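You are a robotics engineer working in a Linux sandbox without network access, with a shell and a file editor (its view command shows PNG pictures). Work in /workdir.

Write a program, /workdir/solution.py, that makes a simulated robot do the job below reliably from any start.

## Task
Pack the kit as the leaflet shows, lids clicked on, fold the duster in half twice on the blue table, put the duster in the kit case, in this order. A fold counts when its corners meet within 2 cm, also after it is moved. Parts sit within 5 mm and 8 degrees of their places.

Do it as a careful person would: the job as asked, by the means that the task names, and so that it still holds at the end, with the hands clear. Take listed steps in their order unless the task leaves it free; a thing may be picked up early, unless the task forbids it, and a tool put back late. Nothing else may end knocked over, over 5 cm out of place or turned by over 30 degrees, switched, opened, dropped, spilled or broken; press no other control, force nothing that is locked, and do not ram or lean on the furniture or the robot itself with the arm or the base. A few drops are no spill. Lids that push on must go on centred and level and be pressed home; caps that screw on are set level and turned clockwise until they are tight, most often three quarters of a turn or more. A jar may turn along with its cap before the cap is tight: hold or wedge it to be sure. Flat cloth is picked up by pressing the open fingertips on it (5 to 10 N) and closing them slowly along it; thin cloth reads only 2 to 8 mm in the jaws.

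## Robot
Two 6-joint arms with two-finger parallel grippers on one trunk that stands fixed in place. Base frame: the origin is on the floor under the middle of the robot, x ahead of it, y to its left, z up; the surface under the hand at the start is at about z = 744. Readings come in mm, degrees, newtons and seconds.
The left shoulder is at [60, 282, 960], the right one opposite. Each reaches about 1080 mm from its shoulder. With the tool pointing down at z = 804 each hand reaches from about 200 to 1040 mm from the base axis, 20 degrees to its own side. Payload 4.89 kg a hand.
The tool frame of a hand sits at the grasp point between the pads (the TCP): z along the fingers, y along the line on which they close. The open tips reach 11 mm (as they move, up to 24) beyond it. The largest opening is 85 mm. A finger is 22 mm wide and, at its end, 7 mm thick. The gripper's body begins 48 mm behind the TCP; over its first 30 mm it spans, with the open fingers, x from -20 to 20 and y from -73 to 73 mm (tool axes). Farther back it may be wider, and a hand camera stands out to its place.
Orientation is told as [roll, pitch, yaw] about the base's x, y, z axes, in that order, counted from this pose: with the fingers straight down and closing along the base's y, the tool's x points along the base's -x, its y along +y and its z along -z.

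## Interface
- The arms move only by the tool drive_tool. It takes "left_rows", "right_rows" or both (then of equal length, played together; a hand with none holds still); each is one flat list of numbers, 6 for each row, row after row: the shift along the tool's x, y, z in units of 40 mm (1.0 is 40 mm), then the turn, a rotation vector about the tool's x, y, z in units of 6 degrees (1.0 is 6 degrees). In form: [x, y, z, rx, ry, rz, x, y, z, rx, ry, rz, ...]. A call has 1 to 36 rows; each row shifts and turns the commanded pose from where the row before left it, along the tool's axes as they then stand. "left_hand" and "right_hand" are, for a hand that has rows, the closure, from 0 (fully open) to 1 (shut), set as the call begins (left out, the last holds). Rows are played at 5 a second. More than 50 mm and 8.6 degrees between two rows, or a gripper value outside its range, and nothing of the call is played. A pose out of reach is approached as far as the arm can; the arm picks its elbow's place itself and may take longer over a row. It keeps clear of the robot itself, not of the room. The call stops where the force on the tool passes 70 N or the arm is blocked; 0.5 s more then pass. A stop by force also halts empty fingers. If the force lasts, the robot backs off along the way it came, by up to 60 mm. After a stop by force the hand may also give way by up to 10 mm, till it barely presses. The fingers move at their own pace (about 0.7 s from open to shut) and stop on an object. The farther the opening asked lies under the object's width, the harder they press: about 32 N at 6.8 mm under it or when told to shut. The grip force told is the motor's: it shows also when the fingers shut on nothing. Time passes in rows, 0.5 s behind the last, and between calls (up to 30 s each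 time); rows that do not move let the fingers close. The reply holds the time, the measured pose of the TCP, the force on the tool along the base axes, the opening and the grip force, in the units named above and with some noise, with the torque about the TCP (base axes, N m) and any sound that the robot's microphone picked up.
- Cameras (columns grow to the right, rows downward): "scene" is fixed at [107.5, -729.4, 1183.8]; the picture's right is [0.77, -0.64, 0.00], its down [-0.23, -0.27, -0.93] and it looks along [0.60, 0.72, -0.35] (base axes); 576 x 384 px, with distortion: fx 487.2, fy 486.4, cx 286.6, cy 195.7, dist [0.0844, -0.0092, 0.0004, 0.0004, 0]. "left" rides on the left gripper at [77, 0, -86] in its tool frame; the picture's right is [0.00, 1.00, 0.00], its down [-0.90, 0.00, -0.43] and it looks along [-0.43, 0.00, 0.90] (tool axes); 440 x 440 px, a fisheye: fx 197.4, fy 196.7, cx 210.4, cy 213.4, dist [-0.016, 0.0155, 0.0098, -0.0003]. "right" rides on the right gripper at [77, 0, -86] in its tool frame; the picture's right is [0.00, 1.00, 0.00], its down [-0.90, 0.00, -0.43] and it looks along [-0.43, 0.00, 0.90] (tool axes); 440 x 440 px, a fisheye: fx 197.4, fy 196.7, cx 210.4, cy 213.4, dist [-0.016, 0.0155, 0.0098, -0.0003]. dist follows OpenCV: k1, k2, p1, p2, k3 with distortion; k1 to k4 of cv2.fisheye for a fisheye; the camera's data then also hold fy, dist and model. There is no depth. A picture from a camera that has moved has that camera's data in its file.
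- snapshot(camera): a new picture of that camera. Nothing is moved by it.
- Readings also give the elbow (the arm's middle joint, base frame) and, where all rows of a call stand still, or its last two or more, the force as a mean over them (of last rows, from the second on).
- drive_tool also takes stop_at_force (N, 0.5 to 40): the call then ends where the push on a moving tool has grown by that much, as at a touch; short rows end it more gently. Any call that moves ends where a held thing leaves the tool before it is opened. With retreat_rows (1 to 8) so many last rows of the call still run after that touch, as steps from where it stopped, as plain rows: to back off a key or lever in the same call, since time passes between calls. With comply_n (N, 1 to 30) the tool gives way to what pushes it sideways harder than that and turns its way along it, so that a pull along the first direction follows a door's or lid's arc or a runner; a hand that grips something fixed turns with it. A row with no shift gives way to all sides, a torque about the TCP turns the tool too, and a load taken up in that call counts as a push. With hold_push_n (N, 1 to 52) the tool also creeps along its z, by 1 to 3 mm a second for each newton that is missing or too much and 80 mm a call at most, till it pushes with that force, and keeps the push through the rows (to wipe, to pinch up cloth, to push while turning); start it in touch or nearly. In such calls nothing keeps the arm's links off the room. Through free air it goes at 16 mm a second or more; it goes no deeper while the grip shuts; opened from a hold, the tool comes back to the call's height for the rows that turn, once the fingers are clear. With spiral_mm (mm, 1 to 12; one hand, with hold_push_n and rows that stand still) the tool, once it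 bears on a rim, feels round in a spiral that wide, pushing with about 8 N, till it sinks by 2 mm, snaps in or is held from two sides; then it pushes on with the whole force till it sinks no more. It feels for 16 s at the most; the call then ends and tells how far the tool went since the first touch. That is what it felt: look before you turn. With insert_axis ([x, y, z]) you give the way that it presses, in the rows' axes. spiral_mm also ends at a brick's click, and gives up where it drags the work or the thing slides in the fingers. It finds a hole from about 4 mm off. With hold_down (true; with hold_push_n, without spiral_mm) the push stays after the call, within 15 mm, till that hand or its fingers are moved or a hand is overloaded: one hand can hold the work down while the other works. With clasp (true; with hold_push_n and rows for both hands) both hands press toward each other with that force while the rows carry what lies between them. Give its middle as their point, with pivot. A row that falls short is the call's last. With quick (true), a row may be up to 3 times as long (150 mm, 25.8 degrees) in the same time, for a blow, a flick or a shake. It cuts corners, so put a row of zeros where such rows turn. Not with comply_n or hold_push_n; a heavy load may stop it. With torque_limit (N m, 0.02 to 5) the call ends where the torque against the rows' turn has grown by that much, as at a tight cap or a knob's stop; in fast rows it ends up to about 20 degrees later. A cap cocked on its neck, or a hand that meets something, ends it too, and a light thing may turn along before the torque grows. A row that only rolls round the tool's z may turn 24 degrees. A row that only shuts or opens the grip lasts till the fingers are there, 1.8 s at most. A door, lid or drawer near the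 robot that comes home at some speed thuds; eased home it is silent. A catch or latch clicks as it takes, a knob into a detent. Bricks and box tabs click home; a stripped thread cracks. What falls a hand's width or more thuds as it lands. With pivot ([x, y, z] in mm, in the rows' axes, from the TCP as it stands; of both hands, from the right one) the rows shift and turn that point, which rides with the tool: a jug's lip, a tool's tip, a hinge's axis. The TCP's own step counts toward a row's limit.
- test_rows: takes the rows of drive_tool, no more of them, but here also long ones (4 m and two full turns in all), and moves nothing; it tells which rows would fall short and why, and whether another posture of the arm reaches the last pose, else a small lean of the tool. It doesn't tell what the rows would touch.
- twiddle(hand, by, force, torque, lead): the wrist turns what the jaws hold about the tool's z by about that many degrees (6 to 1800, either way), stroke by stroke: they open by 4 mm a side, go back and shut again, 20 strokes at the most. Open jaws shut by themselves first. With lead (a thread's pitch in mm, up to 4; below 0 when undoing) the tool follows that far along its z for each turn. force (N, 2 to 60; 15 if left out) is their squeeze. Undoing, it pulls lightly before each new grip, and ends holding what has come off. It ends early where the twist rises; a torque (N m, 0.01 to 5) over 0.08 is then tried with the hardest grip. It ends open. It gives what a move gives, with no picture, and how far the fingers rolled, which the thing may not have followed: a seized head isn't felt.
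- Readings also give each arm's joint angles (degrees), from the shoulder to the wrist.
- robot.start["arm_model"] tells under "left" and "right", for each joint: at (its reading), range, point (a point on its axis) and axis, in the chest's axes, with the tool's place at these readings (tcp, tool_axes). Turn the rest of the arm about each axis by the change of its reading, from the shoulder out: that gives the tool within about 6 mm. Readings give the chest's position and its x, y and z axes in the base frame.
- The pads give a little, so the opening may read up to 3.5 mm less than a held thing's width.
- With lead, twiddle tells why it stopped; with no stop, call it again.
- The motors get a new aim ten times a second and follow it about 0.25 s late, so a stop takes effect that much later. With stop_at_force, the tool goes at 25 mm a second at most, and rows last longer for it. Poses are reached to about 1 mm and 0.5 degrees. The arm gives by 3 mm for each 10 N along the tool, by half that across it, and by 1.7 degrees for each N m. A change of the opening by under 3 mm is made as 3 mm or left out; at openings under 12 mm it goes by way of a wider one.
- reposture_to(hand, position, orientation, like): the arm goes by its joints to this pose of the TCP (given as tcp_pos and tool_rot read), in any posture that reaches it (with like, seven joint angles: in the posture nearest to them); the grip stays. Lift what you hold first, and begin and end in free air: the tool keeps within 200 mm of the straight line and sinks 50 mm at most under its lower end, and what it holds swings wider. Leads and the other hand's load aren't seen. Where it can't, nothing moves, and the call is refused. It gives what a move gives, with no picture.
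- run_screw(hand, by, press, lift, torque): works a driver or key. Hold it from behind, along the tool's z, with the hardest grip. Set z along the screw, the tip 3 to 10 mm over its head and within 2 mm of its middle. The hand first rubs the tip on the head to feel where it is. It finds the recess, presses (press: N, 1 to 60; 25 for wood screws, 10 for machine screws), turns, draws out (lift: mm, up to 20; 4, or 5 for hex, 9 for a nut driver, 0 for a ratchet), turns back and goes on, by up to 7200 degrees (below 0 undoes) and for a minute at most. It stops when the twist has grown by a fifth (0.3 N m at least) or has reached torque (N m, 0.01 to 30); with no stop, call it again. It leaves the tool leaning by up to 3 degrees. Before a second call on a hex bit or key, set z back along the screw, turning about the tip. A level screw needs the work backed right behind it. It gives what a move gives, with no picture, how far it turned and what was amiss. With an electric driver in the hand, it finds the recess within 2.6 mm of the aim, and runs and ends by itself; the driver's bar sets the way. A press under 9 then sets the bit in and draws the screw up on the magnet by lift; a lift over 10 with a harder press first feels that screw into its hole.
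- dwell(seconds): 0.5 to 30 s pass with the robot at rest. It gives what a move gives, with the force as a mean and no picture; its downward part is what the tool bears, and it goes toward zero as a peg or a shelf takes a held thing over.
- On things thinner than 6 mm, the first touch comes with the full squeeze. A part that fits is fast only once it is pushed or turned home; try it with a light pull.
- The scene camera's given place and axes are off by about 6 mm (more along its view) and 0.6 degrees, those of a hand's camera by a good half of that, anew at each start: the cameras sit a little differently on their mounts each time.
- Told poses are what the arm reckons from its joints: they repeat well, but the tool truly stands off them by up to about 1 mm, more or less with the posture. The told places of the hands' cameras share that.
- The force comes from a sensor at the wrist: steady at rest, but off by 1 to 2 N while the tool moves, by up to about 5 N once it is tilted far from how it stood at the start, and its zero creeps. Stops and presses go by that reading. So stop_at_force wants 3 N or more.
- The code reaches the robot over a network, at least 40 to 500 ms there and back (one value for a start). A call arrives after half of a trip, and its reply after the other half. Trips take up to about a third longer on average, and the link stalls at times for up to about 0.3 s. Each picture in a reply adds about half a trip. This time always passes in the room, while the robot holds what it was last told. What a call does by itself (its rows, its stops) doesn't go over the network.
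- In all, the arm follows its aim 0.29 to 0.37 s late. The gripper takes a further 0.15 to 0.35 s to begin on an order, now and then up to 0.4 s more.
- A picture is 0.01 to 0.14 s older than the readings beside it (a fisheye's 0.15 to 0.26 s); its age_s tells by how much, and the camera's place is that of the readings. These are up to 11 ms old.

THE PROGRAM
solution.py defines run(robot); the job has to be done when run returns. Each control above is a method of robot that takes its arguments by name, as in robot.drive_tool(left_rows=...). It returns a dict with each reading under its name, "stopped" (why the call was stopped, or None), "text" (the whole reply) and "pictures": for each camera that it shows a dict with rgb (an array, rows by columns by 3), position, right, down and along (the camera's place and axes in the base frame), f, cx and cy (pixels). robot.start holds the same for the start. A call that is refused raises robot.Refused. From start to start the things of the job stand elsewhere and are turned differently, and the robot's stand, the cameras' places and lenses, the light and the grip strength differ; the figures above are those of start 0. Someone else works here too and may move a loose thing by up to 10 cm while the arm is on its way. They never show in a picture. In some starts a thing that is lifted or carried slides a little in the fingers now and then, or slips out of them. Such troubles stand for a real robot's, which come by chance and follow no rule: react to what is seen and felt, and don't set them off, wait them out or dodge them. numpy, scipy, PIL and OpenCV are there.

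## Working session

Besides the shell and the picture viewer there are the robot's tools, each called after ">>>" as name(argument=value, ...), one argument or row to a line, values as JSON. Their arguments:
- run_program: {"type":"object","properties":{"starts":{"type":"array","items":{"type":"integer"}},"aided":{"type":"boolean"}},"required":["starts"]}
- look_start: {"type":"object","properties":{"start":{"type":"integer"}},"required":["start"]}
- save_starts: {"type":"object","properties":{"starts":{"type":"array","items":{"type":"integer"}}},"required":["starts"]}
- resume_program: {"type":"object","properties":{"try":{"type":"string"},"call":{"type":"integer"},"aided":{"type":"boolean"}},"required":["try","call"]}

Start 0 reads:
time: 0.0
left_tcp_pos: [567.5, 286.1, 1087.1]
left_tool_rot: [0.0, -0.1, 0.2]
left_force: [0.0, 0.0, 0.0]
left_ft_torque: [0.0, 0.0, 0.0]
left_gripper_width: 85.0
left_finger_force: 0.1
left_joint angles: [0.0, 2.5, 0.0, 95.6, 98.2, 90.0, 0.2]
left_elbow: [79.0, 413.0, 1385.0]
right_tcp_pos: [523.7, -199.7, 1060.6]
right_tool_rot: [0.0, 0.0, 0.0]
right_force: [0.0, 0.0, 0.0]
right_ft_torque: [0.0, 0.0, 0.0]
right_gripper_width: 85.0
right_finger_force: 0.2
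right_joint angles: [10.3, 1.6, 0.0, 100.4, 102.1, 90.0, 10.2]
right_elbow: [71.0, -411.1, 1385.0]
chest position: [0.0, -0.1, 960.0]
chest axes: [[1.0, 0.0, 0.0], [0.0, 1.0, 0.0], [0.0, 0.0, 1.0]]
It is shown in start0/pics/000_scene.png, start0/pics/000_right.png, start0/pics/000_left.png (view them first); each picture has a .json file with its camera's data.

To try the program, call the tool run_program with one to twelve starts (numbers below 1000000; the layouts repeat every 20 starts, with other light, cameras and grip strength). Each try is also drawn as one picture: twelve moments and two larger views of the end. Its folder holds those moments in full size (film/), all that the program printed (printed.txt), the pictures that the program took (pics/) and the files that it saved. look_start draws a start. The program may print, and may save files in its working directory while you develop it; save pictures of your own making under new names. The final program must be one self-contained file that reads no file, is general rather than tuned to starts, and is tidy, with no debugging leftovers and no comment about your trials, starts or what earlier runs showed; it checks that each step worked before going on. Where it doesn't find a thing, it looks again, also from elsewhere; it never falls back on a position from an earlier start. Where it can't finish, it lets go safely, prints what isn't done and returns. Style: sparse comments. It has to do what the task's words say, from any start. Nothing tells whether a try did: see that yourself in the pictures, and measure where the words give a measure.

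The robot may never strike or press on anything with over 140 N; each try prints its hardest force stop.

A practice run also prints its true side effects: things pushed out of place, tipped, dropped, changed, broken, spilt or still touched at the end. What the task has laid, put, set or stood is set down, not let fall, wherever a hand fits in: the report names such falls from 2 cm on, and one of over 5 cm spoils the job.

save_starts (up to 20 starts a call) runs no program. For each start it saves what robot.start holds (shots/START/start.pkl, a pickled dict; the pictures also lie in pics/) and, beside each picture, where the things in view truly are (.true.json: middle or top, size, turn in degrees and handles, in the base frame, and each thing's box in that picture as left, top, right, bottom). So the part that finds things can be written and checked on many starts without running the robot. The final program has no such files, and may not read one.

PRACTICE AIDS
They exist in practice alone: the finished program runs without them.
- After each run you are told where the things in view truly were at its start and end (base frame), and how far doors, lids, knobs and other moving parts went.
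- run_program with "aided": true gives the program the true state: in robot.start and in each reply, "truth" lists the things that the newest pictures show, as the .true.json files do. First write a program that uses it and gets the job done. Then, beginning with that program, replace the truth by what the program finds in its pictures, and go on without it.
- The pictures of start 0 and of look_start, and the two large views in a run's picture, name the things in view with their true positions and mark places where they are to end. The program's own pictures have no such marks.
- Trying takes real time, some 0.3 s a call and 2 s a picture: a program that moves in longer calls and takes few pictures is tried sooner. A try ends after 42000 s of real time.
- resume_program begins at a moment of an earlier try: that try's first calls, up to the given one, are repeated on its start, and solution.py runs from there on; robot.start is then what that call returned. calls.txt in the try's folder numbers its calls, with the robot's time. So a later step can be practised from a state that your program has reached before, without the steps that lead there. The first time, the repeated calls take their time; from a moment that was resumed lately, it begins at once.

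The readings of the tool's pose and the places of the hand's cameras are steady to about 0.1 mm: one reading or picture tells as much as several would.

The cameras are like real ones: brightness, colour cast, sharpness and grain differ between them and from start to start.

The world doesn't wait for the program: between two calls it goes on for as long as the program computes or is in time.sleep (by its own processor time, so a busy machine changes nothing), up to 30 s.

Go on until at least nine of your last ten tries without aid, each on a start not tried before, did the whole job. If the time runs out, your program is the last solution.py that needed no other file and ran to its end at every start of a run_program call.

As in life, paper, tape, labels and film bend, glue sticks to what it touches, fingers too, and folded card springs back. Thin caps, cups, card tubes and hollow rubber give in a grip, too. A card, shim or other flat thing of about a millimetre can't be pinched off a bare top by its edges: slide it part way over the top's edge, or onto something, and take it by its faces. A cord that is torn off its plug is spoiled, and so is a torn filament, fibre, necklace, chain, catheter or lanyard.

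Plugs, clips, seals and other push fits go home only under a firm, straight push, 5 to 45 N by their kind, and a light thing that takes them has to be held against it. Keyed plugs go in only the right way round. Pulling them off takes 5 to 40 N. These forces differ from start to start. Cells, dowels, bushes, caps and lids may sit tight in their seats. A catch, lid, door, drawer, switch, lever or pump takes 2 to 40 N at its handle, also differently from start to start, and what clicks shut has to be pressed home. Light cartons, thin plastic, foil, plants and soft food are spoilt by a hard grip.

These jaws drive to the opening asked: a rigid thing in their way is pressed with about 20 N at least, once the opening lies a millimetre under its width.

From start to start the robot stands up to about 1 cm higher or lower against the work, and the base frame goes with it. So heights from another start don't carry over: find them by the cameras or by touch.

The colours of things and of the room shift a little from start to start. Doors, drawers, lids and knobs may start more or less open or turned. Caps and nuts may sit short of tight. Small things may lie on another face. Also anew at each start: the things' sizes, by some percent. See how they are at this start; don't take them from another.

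```bash
cd /workdir; ls -laR . | head -50; cat start0/pics/*.json; nproc; free -g; python3 -V; pip list 2>/dev/null
```

```text
.:
total 16
drwxr-xr-x  4 agent agent 4096 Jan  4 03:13 .
drwxr-xr-x 22 root  root  4096 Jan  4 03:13 ..
drwxr-xr-x  2 agent agent 4096 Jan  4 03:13 pics
drwxr-xr-x  3 agent agent 4096 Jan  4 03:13 start0

./pics:
total 8
drwxr-xr-x 2 agent agent 4096 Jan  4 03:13 .
drwxr-xr-x 4 agent agent 4096 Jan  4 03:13 ..

./start0:
total 12
drwxr-xr-x 3 agent agent 4096 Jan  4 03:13 .
drwxr-xr-x 4 agent agent 4096 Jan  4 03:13 ..
drwxr-xr-x 2 agent agent 4096 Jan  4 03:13 pics

./start0/pics:
total 844
drwxr-xr-x 2 agent agent   4096 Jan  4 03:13 .
drwxr-xr-x 3 agent agent   4096 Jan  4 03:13 ..
-rw-r--r-- 1 agent agent    267 Jan  1  1970 000_left.json
-rw-r--r-- 1 agent agent 296224 Jan  1  1970 000_left.png
-rw-r--r-- 1 agent agent    266 Jan  1  1970 000_right.json
-rw-r--r-- 1 agent agent 231009 Jan  1  1970 000_right.png
-rw-r--r-- 1 agent agent    274 Jan  1  1970 000_scene.json
-rw-r--r-- 1 agent agent 309862 Jan  1  1970 000_scene.png
{"position": [491.4, 286.2, 1173.8], "right": [-0.0028, 1.0, 0.0005], "down": [0.902, 0.0023, 0.4317], "along": [0.4317, 0.0018, -0.902], "f": 197.4, "cx": 210.4, "cy": 213.4, "fy": 196.7, "dist": [-0.016, 0.0155, 0.0098, -0.0003], "model": "fisheye", "age_s": 0.182}{"position": [445.9, -200.6, 1147.3], "right": [0.0, 1.0, 0.001], "down": [0.9029, -0.0004, 0.4299], "along": [0.4299, 0.0009, -0.9029], "f": 197.4, "cx": 210.4, "cy": 213.4, "fy": 196.7, "dist": [-0.016, 0.0155, 0.0098, -0.0003], "model": "fisheye", "age_s": 0.183}{"position": [107.5, -729.4, 1183.8], "right": [0.7711, -0.6367, 0.0], "down": [-0.226, -0.2737, -0.9349], "along": [0.5952, 0.7209, -0.3549], "f": 487.2, "cx": 286.6, "cy": 195.7, "fy": 486.4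, "dist": [0.0844, -0.0092, 0.0004, 0.0004, 0], "model": "radial", "age_s": 0.044}2
               total        used        free      shared  buff/cache   available
Mem:               3           0           3           0           0           3
Swap:              0           0           0
Python 3.13.15
```

View /workdir/start0/pics/000_scene.png

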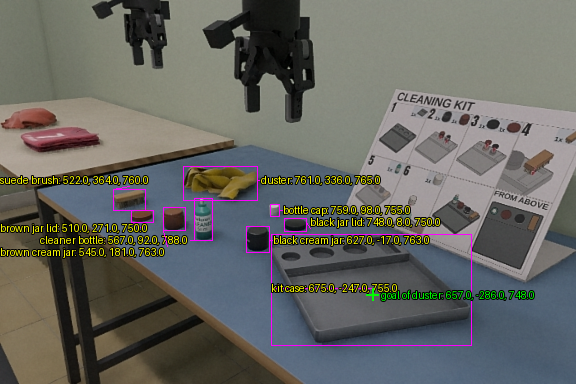

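View /workdir/start0/pics/000_right.png

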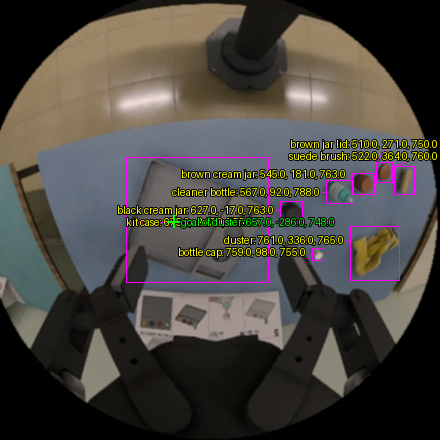

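View /workdir/start0/pics/000_left.png

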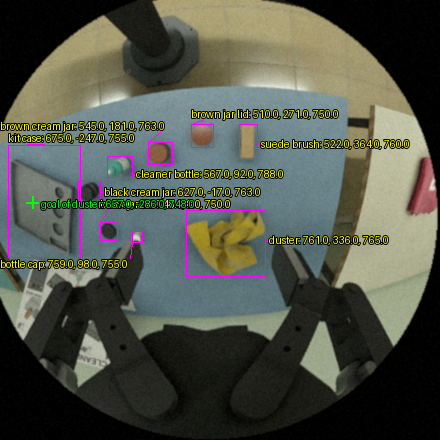

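>>> save_starts(
  starts=[0,1,2,3,4,5,6,7,8,9,10,11,12,13,14,15,16,17,18,19],
)

```text
shots/0: start.pkl, pics/000_scene.true.json, pics/000_right.true.json, pics/000_left.true.json
shots/1: start.pkl, pics/000_scene.true.json, pics/000_right.true.json, pics/000_left.true.json
shots/2: start.pkl, pics/000_scene.true.json, pics/000_right.true.json, pics/000_left.true.json
shots/3: start.pkl, pics/000_scene.true.json, pics/000_right.true.json, pics/000_left.true.json
shots/4: start.pkl, pics/000_scene.true.json, pics/000_right.true.json, pics/000_left.true.json
shots/5: start.pkl, pics/000_scene.true.json, pics/000_right.true.json, pics/000_left.true.json
shots/6: start.pkl, pics/000_scene.true.json, pics/000_right.true.json, pics/000_left.true.json
shots/7: start.pkl, pics/000_scene.true.json, pics/000_right.true.json, pics/000_left.true.json
shots/8: start.pkl, pics/000_scene.true.json, pics/000_right.true.json, pics/000_left.true.json
shots/9: start.pkl, pics/000_scene.true.json, pics/000_right.true.json, pics/000_left.true.json
shots/10: start.pkl, pics/000_scene.true.json, pics/000_right.true.json, pics/000_left.true.json
shots/11: start.pkl, pics/000_scene.true.json, pics/000_right.true.json, pics/000_left.true.json
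shots/12: start.pkl, pics/000_scene.true.json, pics/000_right.true.json, pics/000_left.true.json
shots/13: start.pkl, pics/000_scene.true.json, pics/000_right.true.json, pics/000_left.true.json
shots/14: start.pkl, pics/000_scene.true.json, pics/000_right.true.json, pics/000_left.true.json
shots/15: start.pkl, pics/000_scene.true.json, pics/000_right.true.json, pics/000_left.true.json
shots/16: start.pkl, pics/000_scene.true.json, pics/000_right.true.json, pics/000_left.true.json
shots/17: start.pkl, pics/000_scene.true.json, pics/000_right.true.json, pics/000_left.true.json
shots/18: start.pkl, pics/000_scene.true.json, pics/000_right.true.json, pics/000_left.true.json
shots/19: start.pkl, pics/000_scene.true.json, pics/000_right.true.json, pics/000_left.true.json
```

```bash
cd /workdir; python3 -c "
import numpy, scipy, PIL, cv2
print(numpy.__version__, scipy.__version__, PIL.__version__, cv2.__version__)
"; python3 -c "import matplotlib" ; python3 -c "import mujoco"; which gcc g++ cc; ls -R shots | head -30
```

```text
2.3.5 1.16.1 12.3.0 4.12.0
shots:
0
1
10
11
12
13
14
15
16
17
18
19
2
3
4
5
6
7
8
9

shots/0:
pics
start.pkl

shots/0/pics:
000_left.json
000_left.png
000_left.true.jsonTraceback (most recent call last):
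  File "<string>", line 1, in <module>
    import matplotlib
ModuleNotFoundError: No module named 'matplotlib'
which: no gcc in (/usr/local/sbin:/usr/local/bin:/usr/sbin:/usr/bin:/sbin:/bin)
which: no g++ in (/usr/local/sbin:/usr/local/bin:/usr/sbin:/usr/bin:/sbin:/bin)
which: no cc in (/usr/local/sbin:/usr/local/bin:/usr/sbin:/usr/bin:/sbin:/bin)
```

```bash
cd /workdir; cat shots/0/pics/000_scene.true.json; echo; cat shots/0/pics/000_left.true.json; echo; python3 -c "
import pickle
s=pickle.load(open('shots/0/start.pkl','rb'))
for k,v in s.items():
    if k=='pictures':
        for c,p in v.items(): print(c,{a:(b.shape if a=='rgb' else b) for a,b in p.items()})
    else: print(k,repr(v))
"
python3 -c "
from PIL import Image
for g in range(2):
    W=Image.new('RGB',(576*3,384*4))
    for i in range(10):
        W.paste(Image.open(f'shots/{g*10+i}/pics/000_scene.png'),(576*(i%3),384*(i//3)))
    W.save(f'/tmp/m{g}.png')
"
```

```text
{"time_s": 0.0, "things": [{"name": "kit case", "centre": [675.0, -247.0, 755.0], "size": [248.0, 273.0, 22.0], "yaw": -24.0, "tilt": 0, "foot_top_z": [744.0, 767.0], "box": [271, 234, 471, 345]}, {"name": "cleaner bottle", "centre": [567.0, 92.0, 788.0], "size": [33.0, 33.0, 87.0], "yaw": -39.0, "tilt": 0, "foot_top_z": [744.0, 831.0], "box": [194, 198, 212, 240]}, {"name": "suede brush", "centre": [522.0, 364.0, 760.0], "size": [28.0, 70.0, 31.0], "yaw": -90.0, "tilt": 0, "foot_top_z": [744.0, 775.0], "box": [113, 189, 145, 210]}, {"name": "brown cream jar", "centre": [545.0, 181.0, 763.0], "size": [44.0, 44.0, 37.0], "yaw": 136.0, "tilt": 0, "foot_top_z": [744.0, 781.0], "box": [163, 207, 185, 230]}, {"name": "black cream jar", "centre": [627.0, -17.0, 763.0], "size": [44.0, 44.0, 37.0], "yaw": -140.0, "tilt": 0, "foot_top_z": [744.0, 781.0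], "box": [246, 226, 269, 252]}, {"name": "bottle cap", "centre": [759.0, 98.0, 755.0], "size": [23.0, 23.0, 21.0], "yaw": -77.0, "tilt": 0, "foot_top_z": [744.0, 766.0], "box": [270, 204, 279, 216]}, {"name": "brown jar lid", "centre": [510.0, 271.0, 750.0], "size": [47.0, 47.0, 11.0], "yaw": 9.0, "tilt": 0, "foot_top_z": [744.0, 755.0], "box": [131, 210, 153, 222]}, {"name": "black jar lid", "centre": [748.0, 8.0, 750.0], "size": [47.0, 47.0, 11.0], "yaw": -51.0, "tilt": 0, "foot_top_z": [744.0, 755.0], "box": [284, 218, 306, 231]}, {"name": "duster", "centre": [761.0, 336.0, 765.0], "corners": [[684.0, 399.0, 749.0], [730.0, 229.0, 750.0], [880.0, 333.0, 764.0], [852.0, 423.0, 745.0]], "top_z": 803.0, "own_corners": [[684.0, 399.0, 749.0], [746.0, 334.0, 745.0], [716.0, 282.0, 745.0], [852.0, 423.0, 745.0]], "lies_open": 0.28, "box": [183, 166, 257, 200]}, {"name": "blue table", "top": [781.0, -2.0, 744.0], "size": [1290.0, 710.0], "yaw": -87.0}, {"name": "kit case", "top": [657.0, -286.0, 748.0], "size": [241.0, 180.0], "yaw": -24.0}]}
{"time_s": 0.0, "things": [{"name": "kit case", "centre": [675.0, -247.0, 755.0], "size": [248.0, 273.0, 22.0], "yaw": -24.0, "tilt": 0, "foot_top_z": [744.0, 767.0], "box": [8, 145, 80, 257]}, {"name": "cleaner bottle", "centre": [567.0, 92.0, 788.0], "size": [33.0, 33.0, 87.0], "yaw": -39.0, "tilt": 0, "foot_top_z": [744.0, 831.0], "box": [107, 156, 132, 177]}, {"name": "suede brush", "centre": [522.0, 364.0, 760.0], "size": [28.0, 70.0, 31.0], "yaw": -90.0, "tilt": 0, "foot_top_z": [744.0, 775.0], "box": [239, 124, 257, 159]}, {"name": "brown cream jar", "centre": [545.0, 181.0, 763.0], "size": [44.0, 44.0, 37.0], "yaw": 136.0, "tilt": 0, "foot_top_z": [744.0, 781.0], "box": [148, 142, 172, 164]}, {"name": "black cream jar", "centre":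 [627.0, -17.0, 763.0], "size": [44.0, 44.0, 37.0], "yaw": -140.0, "tilt": 0, "foot_top_z": [744.0, 781.0], "box": [78, 181, 100, 203]}, {"name": "bottle cap", "centre": [759.0, 98.0, 755.0], "size": [23.0, 23.0, 21.0], "yaw": -77.0, "tilt": 0, "foot_top_z": [744.0, 766.0], "box": [132, 231, 142, 242]}, {"name": "brown jar lid", "centre": [510.0, 271.0, 750.0], "size": [47.0, 47.0, 11.0], "yaw": 9.0, "tilt": 0, "foot_top_z": [744.0, 755.0], "box": [191, 124, 213, 147]}, {"name": "black jar lid", "centre": [748.0, 8.0, 750.0], "size": [47.0, 47.0, 11.0], "yaw": -51.0, "tilt": 0, "foot_top_z": [744.0, 755.0], "box": [100, 222, 117, 240]}, {"name": "duster", "centre": [761.0, 336.0, 765.0], "corners": [[684.0, 399.0, 749.0], [730.0, 229.0, 750.0], [880.0, 333.0, 764.0], [852.0, 423.0, 745.0]], "top_z": 803.0, "own_corners": [[684.0, 399.0, 749.0], [746.0, 334.0, 745.0], [716.0, 282.0, 745.0], [852.0, 423.0, 745.0]], "lies_open": 0.28, "box": [186, 210, 265, 276]}, {"name": "blue table", "top": [781.0, -2.0, 744.0], "size": [1290.0, 710.0], "yaw": -87.0}, {"name": "kit case", "top": [657.0, -286.0, 748.0], "size": [241.0, 180.0], "yaw": -24.0}]}
stopped None
text 'time: 0.0\nleft_tcp_pos: [567.5, 286.1, 1087.1]\nleft_tool_rot: [0.0, -0.1, 0.2]\nleft_force: [0.0, 0.0, 0.0]\nleft_ft_torque: [0.0, 0.0, 0.0]\nleft_gripper_width: 85.0\nleft_finger_force: 0.1\nleft_joint angles: [0.0, 2.5, 0.0, 95.6, 98.2, 90.0, 0.2]\nleft_elbow: [79.0, 413.0, 1385.0]\nright_tcp_pos: [523.7, -199.7, 1060.6]\nright_tool_rot: [0.0, 0.0, 0.0]\nright_force: [0.0, 0.0, 0.0]\nright_ft_torque: [0.0, 0.0, 0.0]\nright_gripper_width: 85.0\nright_finger_force: 0.2\nright_joint angles: [10.3, 1.6, 0.0, 100.4, 102.1, 90.0, 10.2]\nright_elbow: [71.0, -411.1, 1385.0]\nchest position: [0.0, -0.1, 960.0]\nchest axes: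 [[1.0, 0.0, 0.0], [0.0, 1.0, 0.0], [0.0, 0.0, 1.0]]'
time 0.0
left_tcp_pos [567.5, 286.1, 1087.1]
left_tool_rot [0.0, -0.1, 0.2]
left_force [0.0, 0.0, 0.0]
left_ft_torque [0.0, 0.0, 0.0]
left_gripper_width 85.0
left_finger_force 0.1
left_joint angles [0.0, 2.5, 0.0, 95.6, 98.2, 90.0, 0.2]
left_elbow [79.0, 413.0, 1385.0]
right_tcp_pos [523.7, -199.7, 1060.6]
right_tool_rot [0.0, 0.0, 0.0]
right_force [0.0, 0.0, 0.0]
right_ft_torque [0.0, 0.0, 0.0]
right_gripper_width 85.0
right_finger_force 0.2
right_joint angles [10.3, 1.6, 0.0, 100.4, 102.1, 90.0, 10.2]
right_elbow [71.0, -411.1, 1385.0]
chest position [0.0, -0.1, 960.0]
chest axes [[1.0, 0.0, 0.0], [0.0, 1.0, 0.0], [0.0, 0.0, 1.0]]
scene {'position': array([ 107.5, -729.4, 1183.8]), 'right': array([ 0.7711, -0.6367,  0.    ]), 'down': array([-0.226 , -0.2737, -0.9349]), 'along': array([ 0.5952,  0.7209, -0.3549]), 'f': 487.2, 'cx': 286.6, 'cy': 195.7, 'fy': 486.4, 'dist': array([ 0.0844, -0.0092,  0.0004,  0.0004,  0.    ]), 'model': 'radial', 'age_s': 0.044, 'rgb': (384, 576, 3)}
right {'position': array([ 445.9, -200.6, 1147.3]), 'right': array([0.   , 1.   , 0.001]), 'down': array([ 9.029e-01, -4.000e-04,  4.299e-01]), 'along': array([ 4.299e-01,  9.000e-04, -9.029e-01]), 'f': 197.4, 'cx': 210.4, 'cy': 213.4, 'fy': 196.7, 'dist': array([-0.016 ,  0.0155,  0.0098, -0.0003]), 'model': 'fisheye', 'age_s': 0.183, 'rgb': (440, 440, 3)}
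left {'position': array([ 491.4,  286.2, 1173.8]), 'right': array([-2.8e-03,  1.0e+00,  5.0e-04]), 'down': array([0.902 , 0.0023, 0.4317]), 'along': array([ 0.4317,  0.0018, -0.902 ]), 'f': 197.4, 'cx': 210.4, 'cy': 213.4, 'fy': 196.7, 'dist': array([-0.016 ,  0.0155,  0.0098, -0.0003]), 'model': 'fisheye', 'age_s': 0.182, 'rgb': (440, 440, 3)}
arm_model {'left': {'at': [-0.03, 2.55, 0.0, 95.6, 98.23, 89.99, 0.16], 'range': [[-170.0, 170.0], [-95.0, 112.0], [0.0, 0.0], [2.0, 164.0], [-66.0, 273.0], [-170.0, 170.0], [-175.0, 175.0]], 'point': [[60.0, 420.0, 0.0], [60.1, 282.0, 0.0], [60.1, 282.0, 0.0], [78.9, 413.0, 424.6], [467.0, 413.2, 369.0], [467.0, 286.2, 369.0], [567.2, 286.2, 269.2]], 'axis': [[0.0, 0.0, -1.0], [-0.0005, 1.0, 0.0], [0.0, 0.0, 0.0], [-0.0005, 1.0, 0.0], [0.0005, -1.0, 0.0], [1.0, 0.0005, 0.0015], [-0.0015, 0.0002, 1.0]], 'slides': [False, False, False, False, False, False, False], 'tcp': [567.4, 286.2, 127.1], 'tool_axes': [[-1.0, -0.0033, -0.0015], [-0.0033, 1.0, -0.0002], [0.0015, -0.0002, -1.0]]}, 'right': {'at': [10.26, 1.64, 0.0, 100.45, 102.07, 89.98, 10.21], 'range': [[-170.0, 170.0], [-95.0, 112.0], [0.0, 0.0], [2.0, 164.0], [-66.0, 273.0], [-170.0, 170.0], [-175.0, 175.0]], 'point': [[60.0, -420.0, 0.0], [35.4, -284.2, 0.0], [35.4, -284.2, 0.0], [70.7, -411.0, 424.8], [447.9, -342.7, 342.7], [425.3, -217.7, 342.7], [523.6, -199.9, 242.7]], 'axis': [[0.0, 0.0, 1.0], [-0.1781, 0.984, 0.0], [0.0, 0.0, 0.0], [-0.1781, 0.984, 0.0], [0.1781, -0.984, 0.0], [-0.984, -0.1781, 0.0002], [-0.0003, 0.0003, -1.0]], 'slides': [False, False, False, False, False, False, False], 'tcp': [523.6, -199.8, 100.7], 'tool_axes': [[-1.0, -0.0008, 0.0003], [-0.0008, 1.0, 0.0003], [-0.0003, 0.0003, -1.0]]}}
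```

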